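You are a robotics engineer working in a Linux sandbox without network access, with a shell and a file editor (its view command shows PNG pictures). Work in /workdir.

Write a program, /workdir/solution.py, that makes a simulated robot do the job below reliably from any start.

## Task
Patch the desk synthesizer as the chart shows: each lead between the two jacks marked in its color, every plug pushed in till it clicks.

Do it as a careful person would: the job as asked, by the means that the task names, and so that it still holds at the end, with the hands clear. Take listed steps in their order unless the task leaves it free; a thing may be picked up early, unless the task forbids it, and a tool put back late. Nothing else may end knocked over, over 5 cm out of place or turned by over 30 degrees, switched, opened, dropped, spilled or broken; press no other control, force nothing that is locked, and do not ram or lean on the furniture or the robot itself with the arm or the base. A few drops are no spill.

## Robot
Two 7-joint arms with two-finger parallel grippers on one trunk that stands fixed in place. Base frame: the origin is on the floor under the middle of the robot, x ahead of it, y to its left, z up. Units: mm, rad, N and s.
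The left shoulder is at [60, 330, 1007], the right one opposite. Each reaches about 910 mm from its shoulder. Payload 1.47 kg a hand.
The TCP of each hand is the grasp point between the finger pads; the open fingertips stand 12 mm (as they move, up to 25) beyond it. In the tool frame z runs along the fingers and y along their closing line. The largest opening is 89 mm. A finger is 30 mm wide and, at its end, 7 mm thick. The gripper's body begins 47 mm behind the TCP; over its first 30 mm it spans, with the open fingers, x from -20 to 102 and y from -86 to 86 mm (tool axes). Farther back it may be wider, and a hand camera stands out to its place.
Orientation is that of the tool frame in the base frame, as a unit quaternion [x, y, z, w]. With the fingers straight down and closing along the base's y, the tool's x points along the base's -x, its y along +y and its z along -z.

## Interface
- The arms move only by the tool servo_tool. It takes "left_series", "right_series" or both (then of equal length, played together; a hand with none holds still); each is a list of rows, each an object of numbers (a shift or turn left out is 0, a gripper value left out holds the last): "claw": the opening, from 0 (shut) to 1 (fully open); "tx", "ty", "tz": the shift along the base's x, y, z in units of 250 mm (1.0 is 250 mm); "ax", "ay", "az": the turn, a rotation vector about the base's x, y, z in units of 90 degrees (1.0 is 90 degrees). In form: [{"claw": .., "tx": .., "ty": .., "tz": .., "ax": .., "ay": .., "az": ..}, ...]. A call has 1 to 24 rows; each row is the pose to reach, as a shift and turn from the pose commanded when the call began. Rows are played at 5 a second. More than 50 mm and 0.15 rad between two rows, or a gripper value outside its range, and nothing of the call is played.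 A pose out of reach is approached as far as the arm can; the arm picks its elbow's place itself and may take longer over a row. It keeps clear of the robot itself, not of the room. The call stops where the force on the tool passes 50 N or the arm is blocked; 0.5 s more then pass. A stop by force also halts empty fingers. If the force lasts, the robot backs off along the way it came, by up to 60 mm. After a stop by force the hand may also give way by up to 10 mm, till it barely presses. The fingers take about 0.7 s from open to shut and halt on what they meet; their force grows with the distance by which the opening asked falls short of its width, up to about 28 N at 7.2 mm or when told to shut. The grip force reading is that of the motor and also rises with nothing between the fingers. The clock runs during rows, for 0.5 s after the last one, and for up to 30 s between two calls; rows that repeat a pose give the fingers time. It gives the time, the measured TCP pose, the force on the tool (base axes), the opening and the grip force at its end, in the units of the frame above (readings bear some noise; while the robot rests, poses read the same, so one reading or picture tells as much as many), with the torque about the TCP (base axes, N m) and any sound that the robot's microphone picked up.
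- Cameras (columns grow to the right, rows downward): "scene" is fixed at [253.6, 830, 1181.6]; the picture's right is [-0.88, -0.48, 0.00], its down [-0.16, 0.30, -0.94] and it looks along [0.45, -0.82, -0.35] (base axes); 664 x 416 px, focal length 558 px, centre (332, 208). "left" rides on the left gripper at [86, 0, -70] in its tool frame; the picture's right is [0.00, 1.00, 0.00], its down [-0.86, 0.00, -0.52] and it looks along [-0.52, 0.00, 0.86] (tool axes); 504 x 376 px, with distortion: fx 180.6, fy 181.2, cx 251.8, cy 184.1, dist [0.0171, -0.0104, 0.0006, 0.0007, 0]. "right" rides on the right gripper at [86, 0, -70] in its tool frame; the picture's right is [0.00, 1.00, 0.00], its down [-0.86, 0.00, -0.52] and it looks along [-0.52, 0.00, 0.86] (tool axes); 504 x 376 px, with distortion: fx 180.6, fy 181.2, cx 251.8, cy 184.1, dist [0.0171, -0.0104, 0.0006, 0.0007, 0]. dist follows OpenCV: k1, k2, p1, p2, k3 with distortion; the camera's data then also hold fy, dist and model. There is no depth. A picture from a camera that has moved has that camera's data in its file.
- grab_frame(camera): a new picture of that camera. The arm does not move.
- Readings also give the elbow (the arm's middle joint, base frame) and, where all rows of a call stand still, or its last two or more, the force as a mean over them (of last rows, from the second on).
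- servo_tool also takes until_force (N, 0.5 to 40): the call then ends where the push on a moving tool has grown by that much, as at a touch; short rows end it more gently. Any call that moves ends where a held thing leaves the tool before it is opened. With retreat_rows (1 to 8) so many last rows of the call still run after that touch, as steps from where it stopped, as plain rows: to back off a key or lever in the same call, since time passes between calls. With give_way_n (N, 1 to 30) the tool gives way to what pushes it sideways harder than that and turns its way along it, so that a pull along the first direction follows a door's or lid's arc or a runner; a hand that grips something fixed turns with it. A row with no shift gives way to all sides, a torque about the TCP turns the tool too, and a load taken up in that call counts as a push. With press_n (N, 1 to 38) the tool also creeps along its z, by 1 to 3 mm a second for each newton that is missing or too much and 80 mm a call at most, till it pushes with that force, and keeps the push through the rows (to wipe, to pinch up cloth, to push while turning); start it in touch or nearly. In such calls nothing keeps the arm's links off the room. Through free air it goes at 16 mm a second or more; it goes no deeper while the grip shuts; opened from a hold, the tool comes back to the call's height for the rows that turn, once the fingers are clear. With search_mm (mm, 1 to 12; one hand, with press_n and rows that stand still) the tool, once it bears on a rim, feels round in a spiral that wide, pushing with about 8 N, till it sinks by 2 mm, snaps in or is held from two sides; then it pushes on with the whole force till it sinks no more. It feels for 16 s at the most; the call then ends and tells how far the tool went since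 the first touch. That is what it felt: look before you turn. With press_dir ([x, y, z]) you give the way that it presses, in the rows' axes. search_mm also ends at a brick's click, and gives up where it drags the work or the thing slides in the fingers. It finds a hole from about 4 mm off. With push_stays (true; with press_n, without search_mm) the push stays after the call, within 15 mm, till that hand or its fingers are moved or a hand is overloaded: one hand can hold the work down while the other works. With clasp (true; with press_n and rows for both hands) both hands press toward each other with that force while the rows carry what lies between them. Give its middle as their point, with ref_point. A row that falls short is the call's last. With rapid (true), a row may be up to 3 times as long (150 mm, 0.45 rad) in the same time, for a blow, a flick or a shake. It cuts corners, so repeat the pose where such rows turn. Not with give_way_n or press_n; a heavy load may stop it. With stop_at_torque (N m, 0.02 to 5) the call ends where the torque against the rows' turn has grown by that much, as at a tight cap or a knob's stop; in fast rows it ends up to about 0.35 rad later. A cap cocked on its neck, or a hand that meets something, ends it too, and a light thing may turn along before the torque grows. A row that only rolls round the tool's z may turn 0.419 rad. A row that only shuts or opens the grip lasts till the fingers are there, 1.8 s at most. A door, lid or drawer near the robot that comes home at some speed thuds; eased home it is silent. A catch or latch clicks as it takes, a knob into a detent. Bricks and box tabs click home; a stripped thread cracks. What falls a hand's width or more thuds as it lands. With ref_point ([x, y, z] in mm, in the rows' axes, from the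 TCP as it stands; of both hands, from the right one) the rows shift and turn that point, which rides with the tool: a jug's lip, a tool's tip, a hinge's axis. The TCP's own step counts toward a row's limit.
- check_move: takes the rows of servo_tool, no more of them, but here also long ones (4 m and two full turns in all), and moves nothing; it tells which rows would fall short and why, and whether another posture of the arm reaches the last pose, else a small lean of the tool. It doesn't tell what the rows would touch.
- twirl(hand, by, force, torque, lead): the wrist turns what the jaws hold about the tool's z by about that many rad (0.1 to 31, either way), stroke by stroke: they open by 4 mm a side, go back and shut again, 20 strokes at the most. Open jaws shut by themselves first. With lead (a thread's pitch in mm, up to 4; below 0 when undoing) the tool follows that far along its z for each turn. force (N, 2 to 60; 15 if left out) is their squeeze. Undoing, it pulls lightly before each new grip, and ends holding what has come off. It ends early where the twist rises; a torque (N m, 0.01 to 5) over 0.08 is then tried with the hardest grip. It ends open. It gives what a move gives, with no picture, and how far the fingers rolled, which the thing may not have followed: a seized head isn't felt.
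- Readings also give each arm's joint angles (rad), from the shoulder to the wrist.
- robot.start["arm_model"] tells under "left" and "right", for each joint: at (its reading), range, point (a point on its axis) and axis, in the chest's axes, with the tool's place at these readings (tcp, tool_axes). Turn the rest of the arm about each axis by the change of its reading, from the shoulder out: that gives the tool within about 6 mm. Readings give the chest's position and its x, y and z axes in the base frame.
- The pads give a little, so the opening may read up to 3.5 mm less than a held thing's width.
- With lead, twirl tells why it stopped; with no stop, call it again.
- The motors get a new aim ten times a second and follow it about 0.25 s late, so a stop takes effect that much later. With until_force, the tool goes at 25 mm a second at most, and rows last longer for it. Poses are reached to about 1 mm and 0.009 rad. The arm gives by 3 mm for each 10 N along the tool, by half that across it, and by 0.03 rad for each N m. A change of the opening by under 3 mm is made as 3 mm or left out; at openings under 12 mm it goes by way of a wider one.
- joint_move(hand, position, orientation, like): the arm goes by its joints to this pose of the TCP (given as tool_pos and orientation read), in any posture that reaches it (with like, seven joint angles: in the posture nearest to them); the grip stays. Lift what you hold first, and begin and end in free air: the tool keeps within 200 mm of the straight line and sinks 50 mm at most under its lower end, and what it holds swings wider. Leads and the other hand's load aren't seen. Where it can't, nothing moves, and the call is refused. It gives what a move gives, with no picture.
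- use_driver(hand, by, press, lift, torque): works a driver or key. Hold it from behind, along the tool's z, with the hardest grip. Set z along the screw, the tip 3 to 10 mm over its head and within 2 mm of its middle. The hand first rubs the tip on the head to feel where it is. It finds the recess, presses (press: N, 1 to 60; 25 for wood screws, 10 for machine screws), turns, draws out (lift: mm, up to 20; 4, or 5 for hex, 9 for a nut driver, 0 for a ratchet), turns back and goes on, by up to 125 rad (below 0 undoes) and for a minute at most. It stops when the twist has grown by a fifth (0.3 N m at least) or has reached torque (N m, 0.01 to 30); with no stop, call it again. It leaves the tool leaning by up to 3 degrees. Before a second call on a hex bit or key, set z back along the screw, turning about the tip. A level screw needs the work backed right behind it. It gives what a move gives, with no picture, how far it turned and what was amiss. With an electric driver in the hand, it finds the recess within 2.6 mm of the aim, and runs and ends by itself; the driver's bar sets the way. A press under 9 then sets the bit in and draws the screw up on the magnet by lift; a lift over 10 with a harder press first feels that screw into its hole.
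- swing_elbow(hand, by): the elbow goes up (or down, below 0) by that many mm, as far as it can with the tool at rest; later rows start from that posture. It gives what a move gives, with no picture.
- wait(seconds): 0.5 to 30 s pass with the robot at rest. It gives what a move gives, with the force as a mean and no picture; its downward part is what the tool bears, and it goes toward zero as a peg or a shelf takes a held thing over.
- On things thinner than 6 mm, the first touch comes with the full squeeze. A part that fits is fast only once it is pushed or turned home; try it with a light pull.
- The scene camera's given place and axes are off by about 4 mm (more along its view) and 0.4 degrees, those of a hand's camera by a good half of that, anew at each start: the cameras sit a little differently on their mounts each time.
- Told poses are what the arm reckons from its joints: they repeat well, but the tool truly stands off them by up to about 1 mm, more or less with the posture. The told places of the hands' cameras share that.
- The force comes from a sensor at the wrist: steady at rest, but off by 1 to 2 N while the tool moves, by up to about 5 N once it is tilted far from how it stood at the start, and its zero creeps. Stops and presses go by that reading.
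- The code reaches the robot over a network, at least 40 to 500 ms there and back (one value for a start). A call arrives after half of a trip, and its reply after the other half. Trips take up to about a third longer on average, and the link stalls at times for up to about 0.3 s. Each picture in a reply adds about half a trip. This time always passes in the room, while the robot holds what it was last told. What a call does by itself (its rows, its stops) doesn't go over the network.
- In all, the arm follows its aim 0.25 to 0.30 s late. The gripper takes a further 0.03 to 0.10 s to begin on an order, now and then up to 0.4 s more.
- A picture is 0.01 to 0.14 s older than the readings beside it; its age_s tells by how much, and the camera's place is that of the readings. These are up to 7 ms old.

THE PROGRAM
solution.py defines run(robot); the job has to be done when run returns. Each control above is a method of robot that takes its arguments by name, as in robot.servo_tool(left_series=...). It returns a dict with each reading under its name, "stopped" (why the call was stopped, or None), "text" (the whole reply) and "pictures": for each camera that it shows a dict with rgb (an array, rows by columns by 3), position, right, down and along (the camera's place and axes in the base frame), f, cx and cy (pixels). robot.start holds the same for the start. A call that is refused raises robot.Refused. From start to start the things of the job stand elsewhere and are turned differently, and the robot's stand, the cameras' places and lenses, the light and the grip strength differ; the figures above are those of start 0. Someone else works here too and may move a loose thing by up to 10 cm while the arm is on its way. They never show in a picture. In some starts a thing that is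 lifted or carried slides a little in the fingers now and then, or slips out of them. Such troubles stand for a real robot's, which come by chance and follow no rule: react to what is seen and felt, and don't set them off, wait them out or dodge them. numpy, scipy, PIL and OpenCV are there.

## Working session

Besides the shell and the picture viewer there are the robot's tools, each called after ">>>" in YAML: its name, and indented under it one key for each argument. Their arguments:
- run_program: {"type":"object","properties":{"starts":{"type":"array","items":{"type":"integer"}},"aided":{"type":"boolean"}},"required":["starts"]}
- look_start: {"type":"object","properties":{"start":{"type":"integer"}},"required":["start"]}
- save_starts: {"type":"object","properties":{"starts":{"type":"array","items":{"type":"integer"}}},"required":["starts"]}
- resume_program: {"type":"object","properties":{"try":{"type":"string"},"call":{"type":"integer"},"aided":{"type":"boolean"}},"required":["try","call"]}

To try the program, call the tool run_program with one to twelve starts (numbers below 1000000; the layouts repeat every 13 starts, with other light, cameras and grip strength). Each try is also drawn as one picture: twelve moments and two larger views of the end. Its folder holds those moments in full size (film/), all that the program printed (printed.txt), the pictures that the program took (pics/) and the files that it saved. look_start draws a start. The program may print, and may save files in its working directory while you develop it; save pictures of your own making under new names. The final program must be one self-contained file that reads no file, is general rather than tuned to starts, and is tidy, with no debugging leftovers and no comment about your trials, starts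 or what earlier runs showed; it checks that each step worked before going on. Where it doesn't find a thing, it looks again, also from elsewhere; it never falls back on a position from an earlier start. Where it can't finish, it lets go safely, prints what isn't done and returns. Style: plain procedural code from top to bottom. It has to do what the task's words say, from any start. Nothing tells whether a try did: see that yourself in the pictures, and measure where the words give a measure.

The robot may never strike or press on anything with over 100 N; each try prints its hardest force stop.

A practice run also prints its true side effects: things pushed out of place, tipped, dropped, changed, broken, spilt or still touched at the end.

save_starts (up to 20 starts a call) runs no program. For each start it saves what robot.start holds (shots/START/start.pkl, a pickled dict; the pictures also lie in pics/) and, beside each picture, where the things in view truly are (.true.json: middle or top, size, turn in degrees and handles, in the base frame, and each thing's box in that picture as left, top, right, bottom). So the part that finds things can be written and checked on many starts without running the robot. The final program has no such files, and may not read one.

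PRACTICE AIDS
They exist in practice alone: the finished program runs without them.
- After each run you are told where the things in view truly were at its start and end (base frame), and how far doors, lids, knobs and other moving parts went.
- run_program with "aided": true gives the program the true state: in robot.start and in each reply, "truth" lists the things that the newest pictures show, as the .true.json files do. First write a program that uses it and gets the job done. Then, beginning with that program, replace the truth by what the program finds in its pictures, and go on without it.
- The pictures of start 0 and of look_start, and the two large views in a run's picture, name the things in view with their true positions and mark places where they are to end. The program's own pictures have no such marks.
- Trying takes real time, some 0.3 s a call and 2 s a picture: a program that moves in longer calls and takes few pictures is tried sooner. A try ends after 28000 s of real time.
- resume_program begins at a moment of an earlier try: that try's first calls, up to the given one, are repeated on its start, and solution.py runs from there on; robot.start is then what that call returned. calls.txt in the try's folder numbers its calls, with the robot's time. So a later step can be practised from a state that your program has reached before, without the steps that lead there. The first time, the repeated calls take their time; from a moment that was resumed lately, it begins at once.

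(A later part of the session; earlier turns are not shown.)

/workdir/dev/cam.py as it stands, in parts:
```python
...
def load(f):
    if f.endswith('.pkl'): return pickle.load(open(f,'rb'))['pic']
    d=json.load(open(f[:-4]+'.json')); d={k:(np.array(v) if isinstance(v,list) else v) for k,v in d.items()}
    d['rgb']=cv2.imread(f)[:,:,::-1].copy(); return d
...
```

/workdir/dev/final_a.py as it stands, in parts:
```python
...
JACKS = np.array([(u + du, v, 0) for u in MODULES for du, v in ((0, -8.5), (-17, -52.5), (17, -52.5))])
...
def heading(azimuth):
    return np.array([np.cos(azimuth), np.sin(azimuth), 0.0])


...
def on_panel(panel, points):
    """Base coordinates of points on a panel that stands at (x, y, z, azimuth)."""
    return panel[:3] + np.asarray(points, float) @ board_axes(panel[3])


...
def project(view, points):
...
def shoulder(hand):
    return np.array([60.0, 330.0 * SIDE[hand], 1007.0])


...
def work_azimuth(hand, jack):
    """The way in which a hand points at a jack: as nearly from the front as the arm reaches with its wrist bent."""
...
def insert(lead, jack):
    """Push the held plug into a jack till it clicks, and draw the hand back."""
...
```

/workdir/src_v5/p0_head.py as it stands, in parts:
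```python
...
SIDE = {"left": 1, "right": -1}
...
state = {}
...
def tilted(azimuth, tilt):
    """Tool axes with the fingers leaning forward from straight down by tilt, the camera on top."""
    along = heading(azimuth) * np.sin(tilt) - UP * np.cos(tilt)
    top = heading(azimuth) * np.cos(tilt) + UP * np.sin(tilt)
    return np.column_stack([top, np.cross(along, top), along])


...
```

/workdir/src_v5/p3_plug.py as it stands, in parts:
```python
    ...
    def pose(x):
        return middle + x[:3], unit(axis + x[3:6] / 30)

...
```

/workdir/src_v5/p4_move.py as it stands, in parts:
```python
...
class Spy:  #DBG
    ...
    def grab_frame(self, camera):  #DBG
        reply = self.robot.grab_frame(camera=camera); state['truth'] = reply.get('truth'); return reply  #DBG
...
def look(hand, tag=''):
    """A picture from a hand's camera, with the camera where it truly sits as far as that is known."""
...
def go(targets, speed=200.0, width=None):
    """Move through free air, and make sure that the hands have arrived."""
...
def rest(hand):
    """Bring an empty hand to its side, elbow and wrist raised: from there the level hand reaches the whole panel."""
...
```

```bash
cd /workdir && cp dev/final_a.py solution.py && grep -E "insert|push|down|search|shoulder|!|caught|hole" runs/043_start102/log.txt | cut -c1-230
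```

```text
  87.6    ! servo_tool stopped in row 2 (left hand): the force on the tool changed by as much as was asked; the c None
 127.0 caught 12.3 [-11.2, -0.1, 13.74] [-0.95, -0.01, 0.31] from pinch [5.95, 10.85, -225.86] [0.04, -0.04, -1.0]
 131.3 hole [-0.33, 0.15, -0.0] 12
 133.2 insert right 5 13.38 [0.581, 0.759, 0.019, 2.271, 0.321, -1.159, -0.049]
 138.3 down [0.24, 0.13, 9.43] [-1.0, -0.9, 2.8]
 139.4 push [0.34, 0.33, 6.13] [-1.5, -0.8, 4.2]
 140.5 push [0.34, 0.23, 5.03] [-0.8, -0.5, 5.9]
 141.6 push [0.14, 0.03, 1.83] [-0.6, -0.2, 6.9]
 142.7    ! servo_tool None snap
 142.7 push [0.24, 0.03, 0.03] [-2.6, -1.3, 10.2]
 166.5 caught 12.3 [-11.38, -0.06, 13.55] [-0.96, -0.0, 0.27] from pinch [7.67, -40.57, -111.93] [0.07, -0.14, -0.99]
 170.4 hole [0.1, -0.0, 0.0] 6
 172.3 insert right 6 13.38 [0.4, 0.81, 0.016, 2.196, 0.124, -1.166, -0.03]
 177.6 down [-0.21, 0.2, 9.27] [1.0, 0.8, 3.5]
 178.7 push [-0.01, 0.3, 5.57] [-1.0, -0.3, 4.3]
 179.8 push [-0.11, 0.2, 4.77] [-1.0, 0.2, 7.5]
 180.8 push [-0.01, 0.4, 3.77] [-2.5, -0.4, 11.4]
 181.9    ! servo_tool None snap
 181.9 push [0.09, 0.3, -0.33] [-1.5, -0.4, 9.0]
 224.0    ! servo_tool stopped in row 2 (right hand): the force on the tool changed by as much as was asked; the  None
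 265.9 caught 12.3 [-10.99, 0.3, 13.94] [-0.95, 0.0, 0.31] from pinch [-4.36, -27.8, -223.59] [-0.02, -0.03, -1.0]
 269.8 hole [0.14, -0.01, -0.0] 5
 271.7 insert left 4 -16.62 [1.009, 0.84, -0.229, 2.073, 0.648, -0.953, -0.01]
 276.8 down [-0.14, -0.78, 10.08] [-1.5, 1.2, 4.4]
 278.0 push [-0.24, -0.58, 6.58] [-1.9, 1.5, 5.9]
 279.1 push [-0.34, -0.48, 5.88] [-1.9, 0.5, 8.6]
 280.2 push [-0.24, -0.48, 4.58] [-3.1, 0.9, 12.7]
 281.2    ! servo_tool None snap
 281.2 push [-0.14, -0.58, 0.38] [-0.6, 0.4, 9.4]
 305.8 caught 12.3 [-12.23, -0.63, 13.34] [-0.96, 0.0, 0.28] from pinch [16.3, 40.19, -99.84] [0.11, 0.17, -0.98]
 309.9 hole [0.36, 0.04, -0.0] 5
 311.9 insert left 0 -16.62 [0.855, 0.857, -0.255, 2.086, 0.436, -1.004, 0.087]
 317.2 down [1.03, -0.75, 9.92] [1.4, -1.9, 3.9]
 318.3 push [1.13, -0.65, 8.62] [-1.6, -0.1, 7.8]
 319.4 push [1.03, -0.55, 5.72] [-1.4, -0.3, 8.2]
 320.4 push [0.73, -0.35, 4.92] [-2.1, 1.0, 13.4]
 321.5 push [0.73, -0.25, 4.32] [-2.0, 0.2, 16.6]
 322.6 push [0.53, -0.75, 3.82] [-3.5, 0.5, 20.6]
 323.6 push [0.73, -0.75, 3.32] [-4.2, 1.9, 23.9]
 324.7 push [1.13, -0.75, -0.78] [-0.7, -0.7, 21.7]
 325.8    ! servo_tool None snap
 325.8 push [1.03, -0.75, -2.38] [-3.4, 1.4, 24.8]
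 371.2    ! servo_tool stopped in row 2 (left hand): the force on the tool changed by as much as was asked; the c None
 407.8 caught 12.1 [-10.72, -0.14, 13.54] [-0.96, -0.0, 0.27] from pinch [8.56, 19.61, -229.37] [-0.04, -0.03, -1.0]
 411.8 hole [-0.04, 0.0, -0.0] 6
 413.8 insert right 1 13.38 [0.922, 0.88, -0.11, 2.019, 0.6, -1.047, -0.065]
 419.1 down [-0.06, 0.19, 10.16] [-1.7, -1.6, 4.6]
 420.2 push [-0.26, 0.09, 8.86] [-2.9, -2.3, 8.1]
 427.8    ! servo_tool stopped in row 10 (right hand): it sank and bears again, or is held from two sides; the co None
 427.8 search [-0.06, 0.59, 5.16] [1.2, 0.0, 1.6]
 428.9 push [-0.16, 0.59, 5.06] [-1.8, -1.4, 7.3]
 429.9 push [-0.36, 0.49, 5.06] [-3.4, -2.8, 11.7]
 431.0 push [-0.26, 0.59, 4.76] [-2.8, -2.0, 14.9]
 432.2 push [-0.06, 0.19, 3.86] [-2.5, -1.7, 19.1]
 433.3 push [-0.26, 0.29, 3.36] [-4.4, -2.5, 22.7]
 434.4    ! servo_tool None snap
 434.4 push [-0.26, 0.39, -0.64] [-1.8, -1.0, 22.0]
 461.6 caught 12.1 [-12.6, 0.33, 12.76] [-0.98, 0.0, 0.22] from pinch [6.98, -42.39, -100.62] [0.02, -0.17, -0.99]
 466.3 hole [-0.09, -0.12, 0.0] 2
 468.2 insert right 9 13.38 [0.459, 0.853, -0.264, 2.238, -0.054, -1.285, 0.208]
 473.8 down [0.94, 0.72, 9.19] [2.3, 1.5, 2.5]
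 474.8 push [0.94, 0.72, 6.59] [0.8, 0.8, 4.6]
 475.9 push [0.84, 0.62, 5.29] [-2.8, 0.2, 8.4]
 477.0 push [0.74, 0.72, 4.19] [-1.0, 0.0, 10.9]
 478.1 push [0.64, 0.82, 1.49] [-1.2, -0.4, 12.3]
 479.1    ! servo_tool None snap
 479.1 push [0.54, 0.62, 0.09] [-3.3, -1.3, 15.3]
 523.0    ! servo_tool stopped in row 2 (right hand): the force on the tool changed by as much as was asked; the  None
 560.6 caught 12.1 [-12.05, -0.57, 12.46] [-0.97, -0.0, 0.24] from pinch [15.65, -13.51, -236.82] [-0.04, 0.08, -1.0]
 566.2 hole [-0.29, -0.14, 0.0] 1
 568.1 insert left 12 -34.62 [1.042, 1.29, -0.307, 1.178, 0.559, -0.6, -0.079]
 573.2    ! servo_tool stopped in row 5 (left hand): the force on the tool changed by as much as was asked; the c None
 573.2 down [-0.56, -0.15, 13.95] [-0.3, -0.3, 0.2]
 576.3    ! servo_tool stopped in row 10 (left hand): it sank and bears again, or is held from two sides; the com None
 576.3 search [-1.06, -0.15, 7.45] [-0.3, -0.4, 1.8]
 577.4 push [-1.06, -0.25, 7.45] [-1.6, 1.5, 5.4]
 578.4 push [-0.96, -0.45, 7.15] [-2.2, 3.0, 6.0]
 579.5 push [-1.06, -0.35, 7.25] [-5.5, 4.2, 20.6]
 580.6 push [-2.06, 0.55, 6.25] [-7.5, 5.3, 13.9]
 581.6 push [-2.66, 0.75, 5.45] [-1.8, 1.6, 17.8]
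 582.7 push [-2.56, 0.95, 5.25] [2.7, 3.3, 13.7]
 583.8 push [-2.46, 0.85, 4.25] [-2.7, 5.8, 17.8]
 585.0    ! servo_tool stopped in row 2 (left hand): the force on the tool passed its limit at 50 N (the readings None
 585.0 push [-2.86, 1.05, 1.95] [0.4, 0.5, 1.7]
 586.0 push [-2.76, 1.05, 1.95] [-1.0, -2.1, 4.2]
 587.1 push [-2.86, 0.65, 1.95] [-5.4, 5.8, 8.9]
 588.2 push [-2.76, 1.15, 1.85] [-3.2, 3.7, 11.8]
 589.4 push [-2.96, 1.15, 1.45] [-2.6, 1.9, 13.7]
 590.5 push [-2.86, 1.05, 1.55] [-3.0, 3.1, 16.4]
 591.5 push [-2.96, 1.15, 1.45] [-2.2, 3.6, 19.5]
 592.6 push [-3.06, 1.05, 1.45] [-1.0, 2.6, 21.8]
 593.7    ! servo_tool None snap
 593.7 push [-2.66, 0.75, -0.25] [-0.7, 3.7, 21.4]
 620.1 caught 12.3 [-12.61, -0.58, 12.13] [-0.98, -0.0, 0.21] from pinch [8.1, 39.46, -106.33] [-0.0, 0.18, -0.98]
 623.6 hole [0.14, -0.15, -0.0] 3
 625.6 insert left 11 -16.62 [1.381, 1.363, -0.606, 1.183, 1.494, -0.604, -0.482]
 630.9 down [1.04, -0.57, 8.89] [2.4, -1.6, 3.0]
 632.0 push [1.14, -0.67, 6.19] [-0.5, 0.6, 4.1]
 633.1 push [1.24, -0.67, 5.49] [-0.1, 0.2, 5.7]
 634.2 push [0.94, -0.77, 4.59] [-0.7, 1.4, 9.0]
 635.3 push [1.24, -0.97, 3.19] [-2.0, 2.0, 12.7]
 636.4    ! servo_tool None snap
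 636.4 push [1.24, -0.77, -0.41] [-0.1, 0.3, 11.4]
 680.0    ! servo_tool stopped in row 2 (right hand): the force on the tool changed by as much as was asked; the  None
 716.0 caught 12.3 [-10.33, -0.29, 13.77] [-0.95, 0.01, 0.31] from pinch [10.38, -21.63, -239.37] [0.05, 0.03, -1.0]
 720.3 hole [0.52, -0.04, -0.0] 5
 722.3 insert left 10 -16.62 [0.948, 1.103, 0.103, 1.4, 1.035, -0.913, -0.627]
 727.6 down [0.97, -0.09, 10.1] [0.7, -1.3, 3.9]
 728.6 push [1.07, -0.39, 9.1] [-0.5, -0.1, 6.8]
 729.7 push [1.07, -0.49, 5.8] [-0.3, 0.2, 7.1]
 730.8 push [0.87, -0.49, 5.4] [-1.1, 1.8, 11.0]
 731.8 push [0.87, -0.49, 4.7] [-2.0, 2.3, 14.2]
 732.9 push [1.07, -0.09, 4.1] [-1.8, 1.8, 17.3]
 734.0 push [0.87, -0.19, 3.6] [-3.8, 2.6, 20.1]
 735.2    ! servo_tool None snap
 735.2 push [0.87, -0.49, -0.9] [-1.5, 0.9, 18.7]
 760.4 caught 12.3 [-11.63, -0.1, 14.06] [-0.96, -0.0, 0.27] from pinch [5.16, 39.43, -100.36] [0.07, 0.16, -0.98]
 764.0 hole [0.77, -0.0, -0.0] 4
 766.0 insert left 8 -16.62 [0.99, 1.03, -0.023, 1.613, 0.929, -0.939, -0.393]
 771.1 down [-0.01, -0.3, 10.82] [-0.1, -0.2, 4.1]
 772.2 push [-0.01, -0.2, 8.12] [-0.5, 0.0, 5.2]
 773.2 push [-0.01, -0.1, 6.62] [-2.9, 2.4, 8.7]
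 774.3 push [-0.31, 0.1, 6.12] [-1.8, 1.7, 11.6]
 775.4 push [-0.11, -0.1, 5.52] [-1.7, 1.3, 15.2]
 776.5 push [-0.01, -0.4, 4.42] [-2.4, 2.0, 18.7]
 777.5    ! servo_tool None snap
 777.5 push [0.09, 0.0, 0.72] [-0.4, 0.2, 16.3]
 823.8    ! servo_tool stopped in row 2 (left hand): the force on the tool changed by as much as was asked; the c None
 863.2 caught 12.3 [-10.55, 0.04, 13.6] [-0.96, 0.0, 0.28] from pinch [7.31, 22.63, -240.79] [-0.03, -0.02, -1.0]
 868.5 hole [0.51, -0.06, 0.0] 4
 870.5 insert right 7 13.38 [0.599, 0.775, -0.101, 2.32, 0.218, -1.225, 0.066]
 875.8 down [-0.34, 0.23, 10.1] [-1.5, -0.8, 4.4]
 876.8 push [-0.44, 0.23, 7.0] [-1.4, -0.8, 5.1]
 877.9 push [-0.54, 0.13, 5.8] [-1.1, -0.7, 9.0]
 879.0 push [-0.64, 0.03, 4.9] [-2.5, -1.4, 11.7]
 880.0    ! servo_tool None snap
 880.0 push [-0.54, 0.13, 0.3] [-1.7, -1.0, 10.7]
 905.3 caught 12.8 [-11.52, -0.08, 12.56] [-0.98, 0.0, 0.22] from pinch [8.21, -39.39, -99.84] [-0.01, -0.21, -0.98]
 908.8 hole [0.55, -0.03, -0.0] 2
 910.7 insert right 13 13.38 [0.195, 0.806, -0.105, 2.393, -0.175, -1.421, 0.066]
 915.8    ! servo_tool stopped in row 5 (right hand): the force on the tool changed by as much as was asked; the  None
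 915.8 down [0.06, 0.28, 14.64] [-0.6, 0.2, 0.4]
 921.1    ! servo_tool stopped in row 10 (right hand): it sank and bears again, or is held from two sides; the co None
 921.1 search [-1.54, -0.62, 6.54] [-0.2, 0.7, 1.5]
 922.2 push [-1.74, -0.62, 6.44] [-1.8, 0.5, 6.0]
 923.3 push [-1.94, -0.72, 6.14] [-4.0, 0.0, 11.9]
 924.3 push [-1.74, -0.52, 4.94] [-2.3, 0.3, 15.0]
 925.4    ! servo_tool None snap
 925.4 push [-1.64, -0.52, 0.84] [-1.5, -0.2, 15.1]
```

```bash
cd /workdir && awk '$2>565 && $2<596' runs/043_start102/calls.txt && cat > solution.py <<'EOF'
import numpy as np, cv2
def run(robot):
    def pics(tag):
        for c in ("scene", "left", "right"):
            p = robot.grab_frame(camera=c)["pictures"][c]
            cv2.imwrite(f"{tag}_{c}.png", cv2.resize(p["rgb"][..., ::-1], None, fx=2, fy=2, interpolation=cv2.INTER_CUBIC))
    r = robot.wait(seconds=0.5)
    f0, m0 = np.array(r["left_contact_force"]), np.array(r["left_moment"])
    print(r["left_tool_pos"], r["left_orientation"], f0, m0, r["left_joint angles"], r["left_elbow"])
    pics("a")
    for i in range(9):
        r = robot.servo_tool(left_series=[{"tz": -1.0 / 250}, {"tz": -2.0 / 250}, {"tz": -2.0 / 250}, {"tz": -2.0 / 250}])
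        print(r["left_tool_pos"], np.round(np.array(r["left_contact_force"]) - f0, 1), np.round(np.array(r["left_moment"]) - m0, 2), r["left_opening"], r["left_joint angles"], r["stopped"], r.get("heard"))
        if i == 5: pics("b")
    pics("c")
EOF
```

```text
379 566.2 s servo_tool
380 566.3 s grab_frame
381 568.1 s servo_tool
382 568.2 s grab_frame
383 569.3 s servo_tool
384 570.4 s servo_tool
385 571.5 s wait
386 573.2 s servo_tool
387 576.3 s servo_tool
388 577.4 s servo_tool
389 578.4 s servo_tool
390 579.5 s servo_tool
391 580.6 s servo_tool
392 581.6 s servo_tool
393 582.7 s servo_tool
394 583.8 s servo_tool
395 585.0 s servo_tool
396 586.0 s servo_tool
397 587.1 s servo_tool
398 588.2 s servo_tool
399 589.4 s servo_tool
400 590.5 s servo_tool
401 591.5 s servo_tool
402 592.6 s servo_tool
403 593.7 s servo_tool
404 594.6 s servo_tool
405 595.4 s servo_tool
```

>>> resume_program:
  try: "043_start102"
  call: 387

```text
start 102: the program ran to its end; ended at 592 s after 19 calls; force stops 1, the hardest at 50 N; side effects: sy yellow lead b is still touched; sy yellow lead is still touched; picture: runs/044_start102/film.png
truly, at the start (base frame, mm): red patch lead middle [705.0, 251.0, 743.0]; red plug middle [811.0, 263.0, 746.0], turned -95.0 degrees; red plug middle [808.0, 223.0, 746.0], turned -95.0 degrees; blue patch lead middle [767.0, -477.0, 747.0]; blue plug middle [873.0, -489.0, 746.0], turned -109.0 degrees; blue plug middle [860.0, -527.0, 746.0], turned -109.0 degrees; green patch lead middle [650.0, 121.0, 743.0]; green plug middle [744.0, 171.0, 746.0], turned -73.0 degrees; green plug middle [755.0, 132.0, 746.0], turned -73.0 degrees; yellow patch lead middle [707.0, -413.0, 743.0]; yellow plug middle [792.0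, -350.0, 746.0], turned -62.0 degrees; yellow plug middle [811.0, -385.0, 746.0], turned -62.0 degrees; orange patch lead middle [506.0, 299.0, 742.0]; orange plug middle [609.0, 328.0, 746.0], turned -85.0 degrees; orange plug middle [613.0, 288.0, 746.0], turned -85.0 degrees; purple patch lead middle [633.0, -496.0, 743.0]
truly, at the end (base frame, mm): red patch lead middle [661.0, -59.0, 877.0]; red plug middle [660.0, -173.0, 808.0], turned -115.0 degrees; blue patch lead middle [675.0, -11.0, 878.0]; blue plug middle [649.0, 31.0, 808.0], turned -62.0 degrees; blue plug middle [608.0, -23.0, 808.0], turned -70.0 degrees; green patch lead middle [685.0, -62.0, 868.0]; green plug middle [657.0, -105.0, 808.0], turned 72.0 degrees; green plug middle [610.0, -56.0, 808.0], turned 53.0 degrees; yellow patch lead middle [683.0, -261.0, 960.0]; yellow plug middle [690.0, -219.0, 933.0], turned -79.0 degrees; yellow plug middle [665.0, -241.0, 813.0], turned -76.0 degrees; orange patch lead middle [506.0, 299.0, 742.0]; purple patch lead middle [633.0, -496.0, 743.0]; purple plug middle [722.0, -436.0, 746.0], turned -66.0 degrees; purple plug middle [738.0, -472.0, 746.0], turned -67.0 degrees; amplifier knob middle [712.0, -238.0, 806.0], turned to 0.0 degrees (shut 0.0, open 270.0)
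truly, parts that move: amplifier knob turns from 0 (shut) to 270 (open) degrees: 0 at the start, 0 to 0 on the way, 0 at the end; filter knob turns from 0 (shut) to 270 (open) degrees: 0 at the start, 0 to 0 on the way, 0 at the end
[655.5, -236.1, 829.3] [0.76, -0.21, 0.593, 0.159] [ 0.1 -0.6  0.9] [0.03 0.06 0.05] [1.059, 1.347, -0.33, 1.127, 0.627, -0.586, -0.105] [220.0, 79.1, 1023.0]
[655.4, -236.1, 829.2] [-0.9  1.2  2.2] [0.03 0.02 0.01] 12.1 [1.059, 1.349, -0.33, 1.126, 0.628, -0.588, -0.105] None None
[655.5, -236.2, 829.3] [-0.9  2.1  2.8] [ 0.02 -0.03  0.  ] 12.1 [1.061, 1.349, -0.332, 1.124, 0.634, -0.583, -0.108] None None
[655.4, -236.2, 829.2] [-2.2  3.4  5.1] [0.1  0.02 0.03] 12.1 [1.063, 1.351, -0.333, 1.122, 0.635, -0.585, -0.108] None None
[655.6, -236.4, 828.7] [-7.6  6.8 11.5] [1.13 1.33 0.31] 12.1 [1.065, 1.353, -0.337, 1.121, 0.642, -0.578, -0.112] None None
[655.8, -236.5, 829.2] [-0.3  0.8  8.1] [-0.12 -0.2  -0.04] 12.1 [1.063, 1.353, -0.335, 1.119, 0.637, -0.579, -0.11] None None
[656.0, -236.6, 828.8] [-7.1  8.7 12. ] [0.91 1.06 0.11] 11.7 [1.068, 1.354, -0.342, 1.114, 0.658, -0.569, -0.119] None None
[656.1, -236.7, 828.4] [ 0.6  1.1 -1.2] [ 0.01 -0.02 -0.05] 12.1 [1.066, 1.349, -0.337, 1.121, 0.648, -0.569, -0.117] stopped in row 2 (left hand): the force on the tool passed its limit at 50 N (the readings are from after the stop); the commanded pose is now the measured one None
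[656.0, -236.6, 828.6] [-1.1  1.2  3.6] [-0.03 -0.06  0.  ] 12.1 [1.065, 1.351, -0.337, 1.121, 0.642, -0.574, -0.113] None None
[655.9, -236.6, 828.7] [ 2.  -1.9  6.8] [-0.23 -0.35 -0.01] 12.1 [1.065, 1.351, -0.337, 1.121, 0.644, -0.574, -0.115] None None
```

```bash
cd /workdir && cp dev/final_a.py solution.py && ls runs/044_start102 && python - <<'EOF'
import cv2, numpy as np
d='runs/044_start102/'
s=cv2.imread(d+'b_scene.png'); l=cv2.imread(d+'b_left.png'); r=cv2.imread(d+'b_right.png')
s=cv2.resize(s[250:700,100:1000],None,fx=1.8,fy=1.8)
top=np.hstack([l,r]); top=cv2.resize(top,(s.shape[1],int(top.shape[0]*s.shape[1]/top.shape[1])))
cv2.imwrite('v/a.png',np.vstack([top,s]))
EOF
```

```text
a_left.png
a_right.png
a_scene.png
b_left.png
b_right.png
b_scene.png
c_left.png
c_right.png
c_scene.png
calls.txt
film
film.png
pics
printed.txt
solution.py
```

View /workdir/v/a.png

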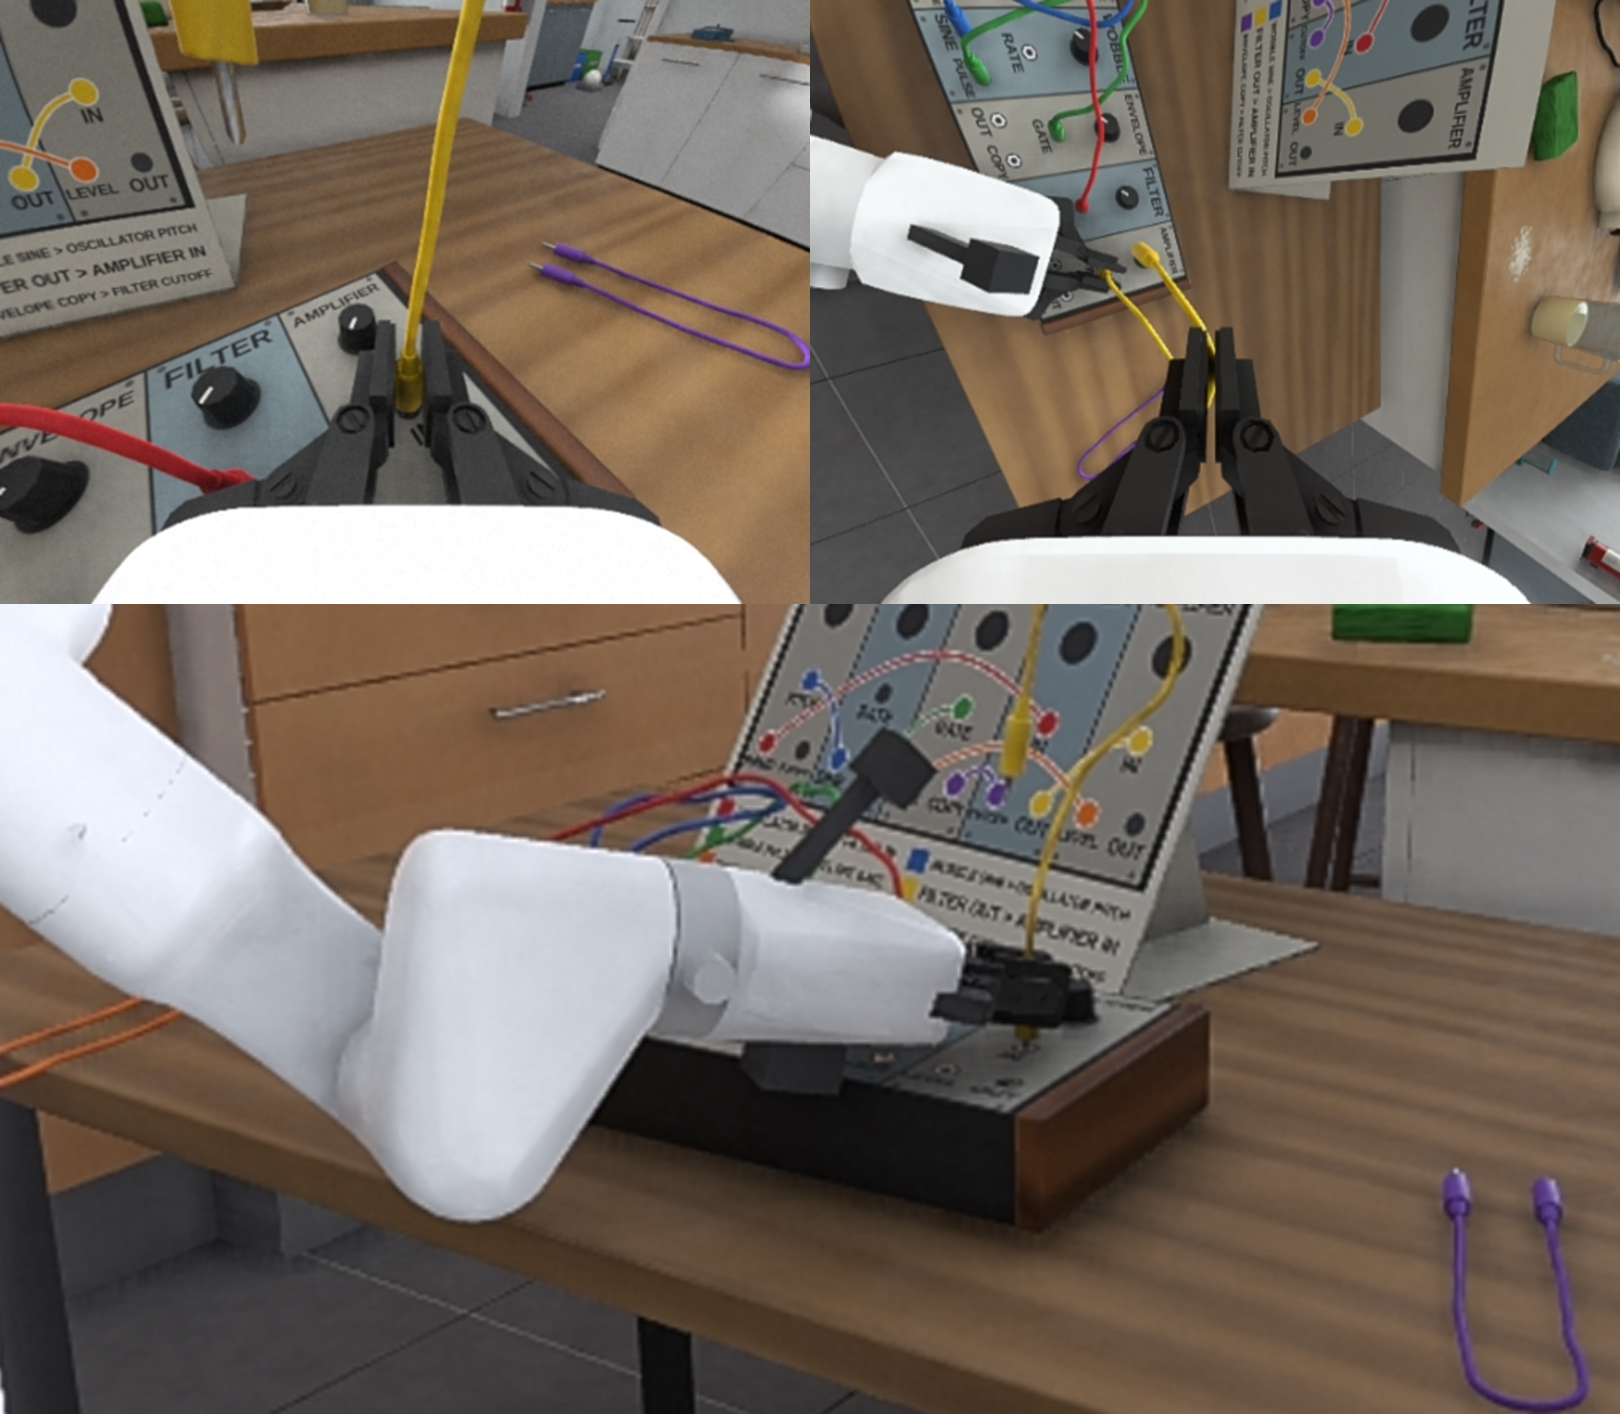

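```bash
cd /workdir && cat src/p0_head.py src/p1_cam.py src/p2_panel.py src/p3_plug.py src/p4_move.py > solution.py && cat >> solution.py <<'EOF'


def run(robot):
    state.update(robot=robot, reading=robot.start, mounts={hand: np.zeros(6) for hand in SIDE}, tables={}, held={}, clicked=False)
    rest("left"); rest("right")
    # left hand level, pointing ahead; right camera looks at it from the side
    go({"left": (np.array([720., 120., 1100.]), tilted(0, np.radians(90)))})
    for p, az, tilt in (((590, -60, 1070), 90, 115), ((620, -30, 1040), 95, 120), ((700, -40, 1050), 120, 120)):
        try:
            go({"right": (np.array(p, float), tilted(np.radians(az), np.radians(tilt)))}, speed=120)
        except Trouble as t:
            print(t)
        look("right", "box")
        print(pose("right"), pose("left"))
    pickle.dump((robot.grab_frame(camera="scene")["pictures"]["scene"], pose("left")), open("scene.pk", "wb"))
EOF
```

```text
(no output)
```

>>> run_program:
  starts: [102]
  aided: true

```text
start 102: the program ran to its end; ended at 26 s after 14 calls; force stops 0; side effects: none; picture: runs/045_start102/film.png
truly, at the start (base frame, mm): red patch lead middle [705.0, 251.0, 743.0]; red plug middle [811.0, 263.0, 746.0], turned -95.0 degrees; red plug middle [808.0, 223.0, 746.0], turned -95.0 degrees; blue patch lead middle [767.0, -477.0, 747.0]; blue plug middle [873.0, -489.0, 746.0], turned -109.0 degrees; blue plug middle [860.0, -527.0, 746.0], turned -109.0 degrees; green patch lead middle [650.0, 121.0, 743.0]; green plug middle [744.0, 171.0, 746.0], turned -73.0 degrees; green plug middle [755.0, 132.0, 746.0], turned -73.0 degrees; yellow patch lead middle [707.0, -413.0, 743.0]; yellow plug middle [792.0,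 -350.0, 746.0], turned -62.0 degrees; yellow plug middle [811.0, -385.0, 746.0], turned -62.0 degrees; orange patch lead middle [506.0, 299.0, 742.0]; orange plug middle [609.0, 328.0, 746.0], turned -85.0 degrees; orange plug middle [613.0, 288.0, 746.0], turned -85.0 degrees; purple patch lead middle [633.0, -496.0, 743.0]
truly, at the end (base frame, mm): red patch lead middle [705.0, 251.0, 743.0]; red plug middle [811.0, 263.0, 746.0], turned -95.0 degrees; red plug middle [808.0, 223.0, 746.0], turned -95.0 degrees; blue patch lead middle [767.0, -477.0, 747.0]; blue plug middle [873.0, -489.0, 746.0], turned -109.0 degrees; blue plug middle [860.0, -527.0, 746.0], turned -109.0 degrees; green patch lead middle [650.0, 121.0, 743.0]; green plug middle [744.0, 171.0, 746.0], turned -73.0 degrees; green plug middle [755.0, 132.0, 746.0], turned -73.0 degrees; yellow patch lead middle [707.0, -413.0, 743.0]; yellow plug middle [792.0, -350.0, 746.0], turned -62.0 degrees; yellow plug middle [811.0, -385.0, 746.0], turned -62.0 degrees; orange patch lead middle [506.0, 299.0, 742.0]; orange plug middle [609.0, 328.0, 746.0], turned -85.0 degrees; orange plug middle [613.0, 288.0, 746.0], turned -85.0 degrees; purple patch lead middle [633.0, -496.0, 743.0]
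(array([ 589.6,  -60. , 1070.2]), array([[ 5.09680328e-03,  9.99987006e-01,  1.05954334e-04],
       [-4.22639842e-01,  2.05811295e-03,  9.06295387e-01],
       [ 9.06283392e-01, -4.66398982e-03,  4.22644840e-01]])) (array([ 719.5,  120.5, 1099.4]), array([[-1.23802336e-17, -5.65766335e-03,  9.99983995e-01],
       [ 0.00000000e+00, -9.99983995e-01, -5.65766335e-03],
       [ 1.00000000e+00,  0.00000000e+00, -1.23802336e-17]]))
a hand could not get to its place
(array([ 610.4,  -37.2, 1047.6]), array([[ 0.03006292,  0.99790259, -0.05732929],
       [-0.47709199,  0.06472575,  0.87646666],
       [ 0.87833903,  0.0010022 ,  0.47803717]])) (array([ 719.4,  120.4, 1099.4]), array([[-1.01455489e-17, -2.82884865e-03,  9.99995999e-01],
       [ 0.00000000e+00, -9.99995999e-01, -2.82884865e-03],
       [ 1.00000000e+00,  0.00000000e+00,  4.53656023e-17]]))
a hand could not get to its place
(array([ 609.9,  -38. , 1047.3]), array([[ 3.12789069e-02,  9.97826300e-01, -5.80026332e-02],
       [-4.77668627e-01,  6.58982796e-02,  8.76065123e-01],
       [ 8.77983094e-01,  3.03678708e-04,  4.78691544e-01]])) (array([ 719.4,  120.4, 1099.4]), array([[-1.23802336e-17, -5.65766335e-03,  9.99983995e-01],
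       [ 0.00000000e+00, -9.99983995e-01, -5.65766335e-03],
       [ 1.00000000e+00,  0.00000000e+00, -1.23802336e-17]]))
```

```bash
cd /workdir && cp solution.py dev/boxsol.py && cp dev/final_a.py solution.py && python - <<'EOF'
import sys, pickle, glob, cv2, numpy as np
sys.path.insert(0,'dev')
import final_a as S
ims=[]
for f in sorted(glob.glob('runs/045_start102/*box.pkl'))[:2]:
    v=pickle.load(open(f,'rb'))
    p,ax=v['poses']['left']
    k=4
    im=cv2.resize(v['rgb'][...,::-1].copy(),None,fx=k,fy=k,interpolation=cv2.INTER_CUBIC)
    for z in range(-200,21,20):
        for x in range(-80,41,20):
            q=S.project(v,(p+ax@np.array([x,0,z]))[None])[0]
            c=(int((q[0]+.5)*k),int((q[1]+.5)*k))
            cv2.circle(im,c,3,(0,0,255),-1)
            if x==-80: cv2.putText(im,str(z),(c[0]-15,c[1]+20),0,.5,(0,255,255),1)
            if z==20: cv2.putText(im,str(x),(c[0]+5,c[1]),0,.5,(0,255,255),1)
    ims.append(im[100:900,300:1800])
cv2.imwrite('v/a.png',np.vstack(ims))
EOF
```

```text
(no output)
```

View /workdir/v/a.png

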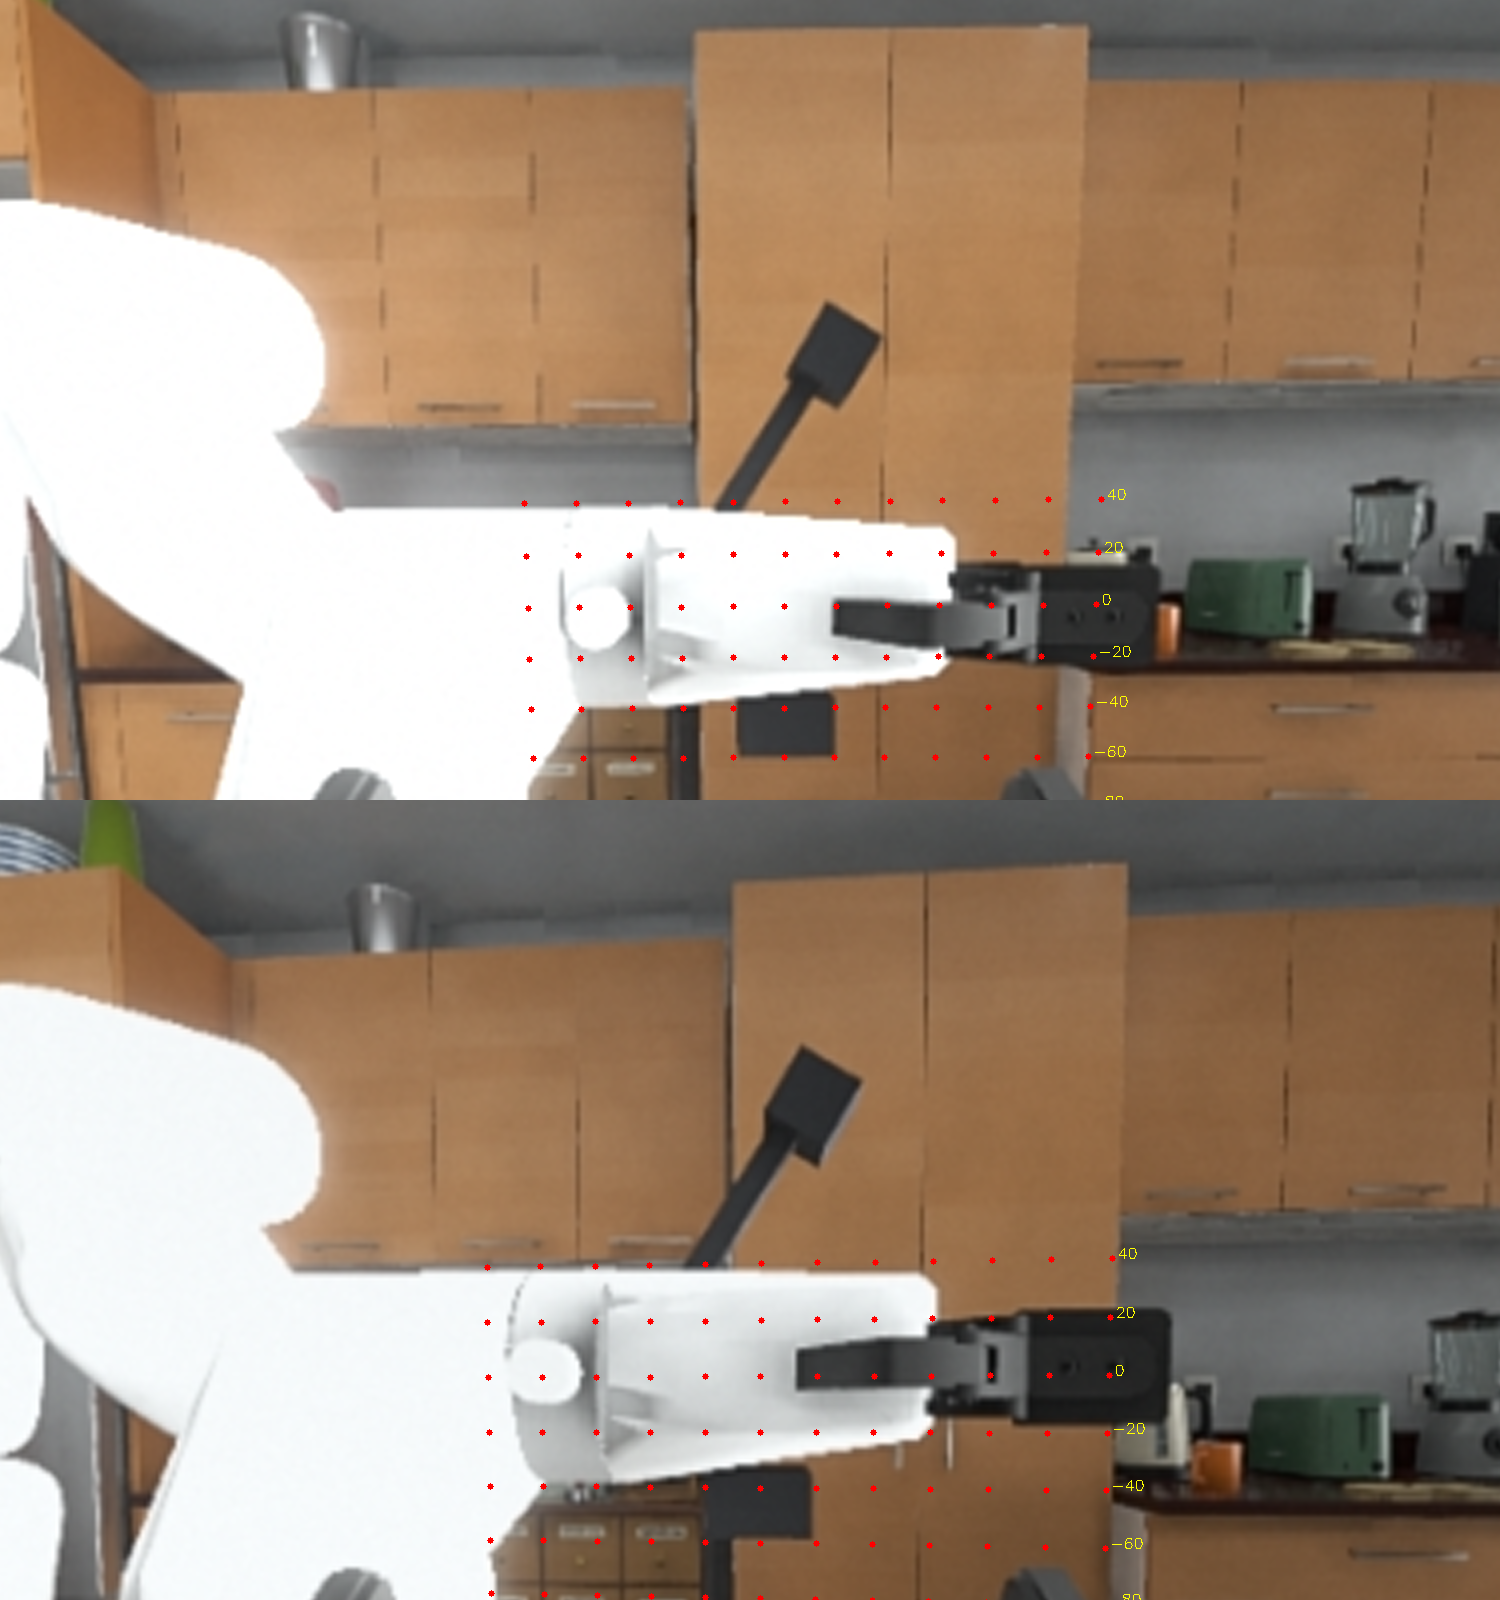

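```bash
cd /workdir && python - <<'EOF'
import glob,re,ast,numpy as np
rows=[]
for f in sorted(glob.glob('runs/0[34]*_start*/log.txt')):
    L=open(f).read().split('\n')
    cur=None; caught=None
    for l in L:
        w=l.split()
        if len(w)<2: continue
        if w[1]=='caught':
            m=re.findall(r'\[[^\]]*\]',l); caught=(ast.literal_eval(m[0]),ast.literal_eval(m[1]))
        if w[1]=='insert':
            try: cur=dict(f=f[5:17],hand=w[2],jack=int(w[3]),az=float(w[4]),tilt=np.degrees(np.arctan2(-caught[1][0],caught[1][2])),F=[],z=[],sh=[],stops=0)
            except Exception as e: cur=None; continue
            rows.append(cur)
        if cur and w[1]=='push':
            m=re.findall(r'\[[^\]]*\]',l); cur['z'].append(ast.literal_eval(m[0])[2]); cur['F'].append(ast.literal_eval(m[1])[2])
        if cur and w[1]=='shoulder': cur['sh'].append((float(w[2]),len(cur['F'])))
        if cur and ('limit' in l or 'blocked' in l): cur['stops']+=1
print(len(rows))
F=np.array([max(r['F'],default=0) for r in rows]); print(np.percentile(F,[5,25,50,75,95,99,100]))
print('wide back jacks')
for r in rows:
    if r['jack']%3==0 and abs(r['az'])>26: print(r['f'],r['hand'],r['jack'],r['az'],round(r['tilt'],1),'maxF',max(r['F'],default=0),'minz',min(r['z'],default=0),r['sh'],r['stops'])
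print('shoulder')
for r in rows:
    if r['sh']: print(r['f'],r['hand'],r['jack'],r['az'],round(r['tilt'],1),r['sh'],list(zip(r['z'],r['F']))[max(0,r['sh'][0][1]-3):])
EOF
```

```text
156
[ 8.95  11.275 14.9   19.15  23.025 27.745 34.1  ]
wide back jacks
040_start61/ left 12 -27.17 71.9 maxF 11.2 minz 1.38 [] 0
040_start64/ left 12 -28.64 73.2 maxF 13.4 minz 0.39 [] 0
040_start67/ left 12 -30.68 75.0 maxF 14.2 minz 0.51 [] 0
040_start76/ left 12 -34.84 76.1 maxF 34.1 minz 5.69 [(12.0, 9)] 0
043_start102 left 12 -34.62 76.1 maxF 21.8 minz -0.25 [] 1
shoulder
040_start61/ left 11 -15.17 77.9 [(7.6, 7)] [(7.81, 19.3), (7.81, 21.9), (7.61, 26.4), (27.31, 3.3), (25.61, 6.1), (25.21, 8.3), (24.11, 11.2), (20.71, 10.9)]
040_start66/ left 12 -18.81 71.9 [(7.1, 12)] [(2.5, 22.3), (1.9, 24.1), (1.9, 27.8), (28.3, 4.2), (28.3, 7.9), (28.3, 10.5), (28.2, 14.2), (28.2, 16.8), (28.2, 20.0), (28.1, 22.4), (23.7, 22.6)]
040_start70/ right 7 19.24 77.9 [(7.6, 7)] [(5.23, 19.5), (5.13, 23.2), (5.13, 27.7), (27.73, 3.9), (27.13, 7.5), (26.73, 10.4), (26.73, 15.4), (22.73, 15.1)]
040_start71/ left 11 -8.17 71.9 [(12.0, 8)] [(7.55, 21.0), (6.95, 23.6), (6.65, 26.1), (28.05, 3.8), (27.95, 8.4), (27.95, 11.0), (27.85, 15.0), (27.55, 17.9), (27.45, 22.7), (23.15, 21.3), (20.65, 21.4), (18.05, 23.1), (12.65, 21.0)]
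040_start76/ left 12 -34.84 76.1 [(12.0, 9)] [(6.19, 21.4), (5.89, 22.1), (5.69, 34.1), (25.39, 4.2), (25.09, 6.3), (22.09, 7.4), (22.09, 10.5), (21.99, 12.9), (21.89, 15.1), (21.89, 17.7), (21.19, 20.9), (14.49, 14.5), (11.69, 19.5)]
```

```bash
cd /workdir && cat dev/kin.py | head -70; grep -h "FAR\|insert left 12\|insert right 0" runs/040_start*/log.txt | cut -c1-140
```

```text
import numpy as np, pickle
from scipy.spatial.transform import Rotation as Rot
from scipy.optimize import least_squares
M=pickle.load(open('/workdir/shots/0/start.pkl','rb'))['arm_model']
CH=np.array([0,0,1007.])
def fk(h,q,pts=False):
    m=M[h]; R=np.eye(3); t=np.zeros(3); P=[]
    for a,p,d in zip(m['axis'],m['point'],np.asarray(q)-m['at']):
        P.append(R@p+t+CH)
        r=Rot.from_rotvec(np.array(a)/np.linalg.norm(a)*d).as_matrix(); t=t+R@(p-r@p); R=R@r
    out=(R@m['tcp']+t+CH,R@np.array(m['tool_axes']).T)
    return out+(np.array(P),) if pts else out
def ik(h,p,R,q0,w=2.0):
    lo,hi=np.array(M[h]['range']).T; q0=np.clip(q0,lo+0.03,hi-0.03)
    def f(q):
        a,b=fk(h,q); return np.r_[a-p,300*Rot.from_matrix(b@R.T).as_rotvec(),w*(q-q0)]
    s=least_squares(f,q0,bounds=(lo+0.02,hi-0.02)); return s.x,np.linalg.norm(s.fun[:6])
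 125.9 FAR 866.28 752.5
 817.8 insert left 12 -25.47 [0.981, 1.267, -0.291, 1.147, 0.466, -0.473, -0.045]
 126.3 FAR 851.21 756.3
 627.7 insert left 12 -27.17 [1.005, 1.239, -0.356, 1.236, 0.567, -0.508, -0.047]
 115.4 FAR 792.46 772.73
 639.8 insert left 12 -15.62 [1.155, 1.15, -0.435, 1.457, 0.965, -0.586, -0.197]
 132.3 FAR 887.5 761.3
 686.0 insert left 12 -28.64 [0.983, 1.421, -0.476, 0.916, 0.588, -0.361, 0.014]
 122.3 FAR 829.82 792.82
 641.2 insert left 12 -9.41 [1.157, 1.271, -0.478, 1.251, 0.927, -0.51, -0.185]
 121.0 FAR 823.05 828.86
 619.5 insert left 12 -18.81 [1.033, 1.237, -0.508, 1.319, 0.916, -0.494, -0.143]
 130.5 FAR 885.02 732.75
 716.5 insert left 12 -30.68 [1.004, 1.419, -0.415, 0.916, 0.611, -0.415, -0.056]
 121.2 FAR 762.14 832.15
 665.4 insert left 12 -11.38 [0.965, 1.004, -0.265, 1.726, 0.559, -0.798, -0.024]
 118.6 FAR 832.14 756.79
 615.0 insert left 12 -20.08 [1.105, 1.234, -0.4, 1.26, 0.866, -0.515, -0.209]
 120.4 FAR 893.27 793.59
 606.9 insert left 12 -20.77 [1.005, 1.518, -0.586, 0.794, 0.716, -0.344, 0.012]
 112.9 FAR 798.73 831.85
 631.0 insert left 12 -8.17 [0.981, 1.086, -0.26, 1.527, 0.604, -0.672, -0.103]
 114.3 FAR 861.74 697.96
 591.0 insert left 12 -34.84 [1.033, 1.33, -0.351, 1.101, 0.579, -0.539, -0.063]
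```

```bash
cd /workdir && cat > /tmp/r.py <<'EOF'
import sys; sys.path.insert(0,'/workdir/dev')
import numpy as np, kin, final_a as S
from scipy.spatial.transform import Rotation as Rot
q0=np.array([1.0,1.35,-0.4,1.0,0.6,-0.45,-0.05])
print('x y az | far rel | (residual, elbow, wrist) at tilt 76, 72, 69')
for x,y in ((680,-100),(700,-100),(720,-100),(740,-100),(750,-110),(745,-60)):
  for az in (-5,3,12):
    S.state['panel']=np.array([x,y,796.4,np.radians(az)])
    hole=S.on_panel(S.state['panel'],S.JACKS[12]); a=S.work_azimuth('left',12)
    out=[]
    for t in (76,72,69):
        p=hole+25.5*S.UP-10*S.heading(a)-3*S.UP
        q,r=kin.ik('left',p,S.tilted(a,np.radians(t)),q0,0.3)
        out.append((round(r,1),round(q[3],2),round(q[5],2)))
    print(x,y,az,'|',round(np.linalg.norm(hole+26*S.UP-S.shoulder('left'))),round(np.degrees(a)-az,1),'|',*[tuple(map(float,o)) for o in out])
EOF
python /tmp/r.py
```

```text
x y az | far rel | (residual, elbow, wrist) at tilt 76, 72, 69
680 -100 -5 | 844 -24.5 | (0.0, 1.15, -0.61) (0.0, 1.2, -0.53) (0.0, 1.23, -0.47)
680 -100 3 | 859 -34.5 | (0.0, 1.07, -0.58) (0.0, 1.12, -0.51) (0.0, 1.15, -0.45)
680 -100 12 | 873 -43.0 | (0.0, 0.93, -0.5) (0.0, 0.99, -0.44) (0.0, 1.03, -0.38)
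700 -100 -5 | 858 -26.5 | (0.0, 1.08, -0.58) (0.0, 1.13, -0.51) (0.0, 1.15, -0.45)
700 -100 3 | 873 -34.5 | (0.0, 0.94, -0.51) (0.0, 1.0, -0.44) (0.0, 1.03, -0.39)
700 -100 12 | 888 -43.0 | (0.0, 0.75, -0.4) (0.0, 0.84, -0.35) (0.0, 0.88, -0.3)
720 -100 -5 | 873 -26.5 | (0.0, 0.94, -0.51) (0.0, 1.0, -0.45) (0.0, 1.03, -0.39)
720 -100 3 | 888 -32.5 | (0.0, 0.74, -0.35) (0.0, 0.82, -0.31) (0.0, 0.87, -0.26)
720 -100 12 | 903 -41.0 | (0.0, 0.6, -0.2) (0.0, 0.65, -0.18) (0.0, 0.69, -0.15)
740 -100 -5 | 888 -24.5 | (0.0, 0.74, -0.35) (0.0, 0.82, -0.31) (0.0, 0.87, -0.27)
740 -100 3 | 903 -32.5 | (0.0, 0.6, -0.21) (0.0, 0.65, -0.19) (0.0, 0.69, -0.16)
740 -100 12 | 918 -41.0 | (4.9, 0.4, -0.09) (3.9, 0.4, -0.06) (2.9, 0.4, -0.02)
750 -110 -5 | 902 -24.5 | (0.0, 0.63, -0.2) (0.0, 0.67, -0.19) (0.0, 0.71, -0.15)
750 -110 3 | 917 -32.5 | (3.1, 0.4, -0.08) (2.2, 0.4, -0.05) (1.4, 0.4, -0.01)
750 -110 12 | 932 -41.0 | (18.4, 0.4, -0.08) (17.4, 0.4, -0.05) (16.6, 0.4, -0.01)
745 -60 -5 | 867 -22.5 | (0.0, 1.0, -0.53) (0.0, 1.06, -0.47) (0.0, 1.08, -0.41)
745 -60 3 | 882 -30.5 | (0.0, 0.82, -0.44) (0.0, 0.9, -0.38) (0.0, 0.94, -0.33)
745 -60 12 | 898 -39.0 | (0.0, 0.63, -0.28) (0.0, 0.71, -0.25) (0.0, 0.75, -0.22)
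```

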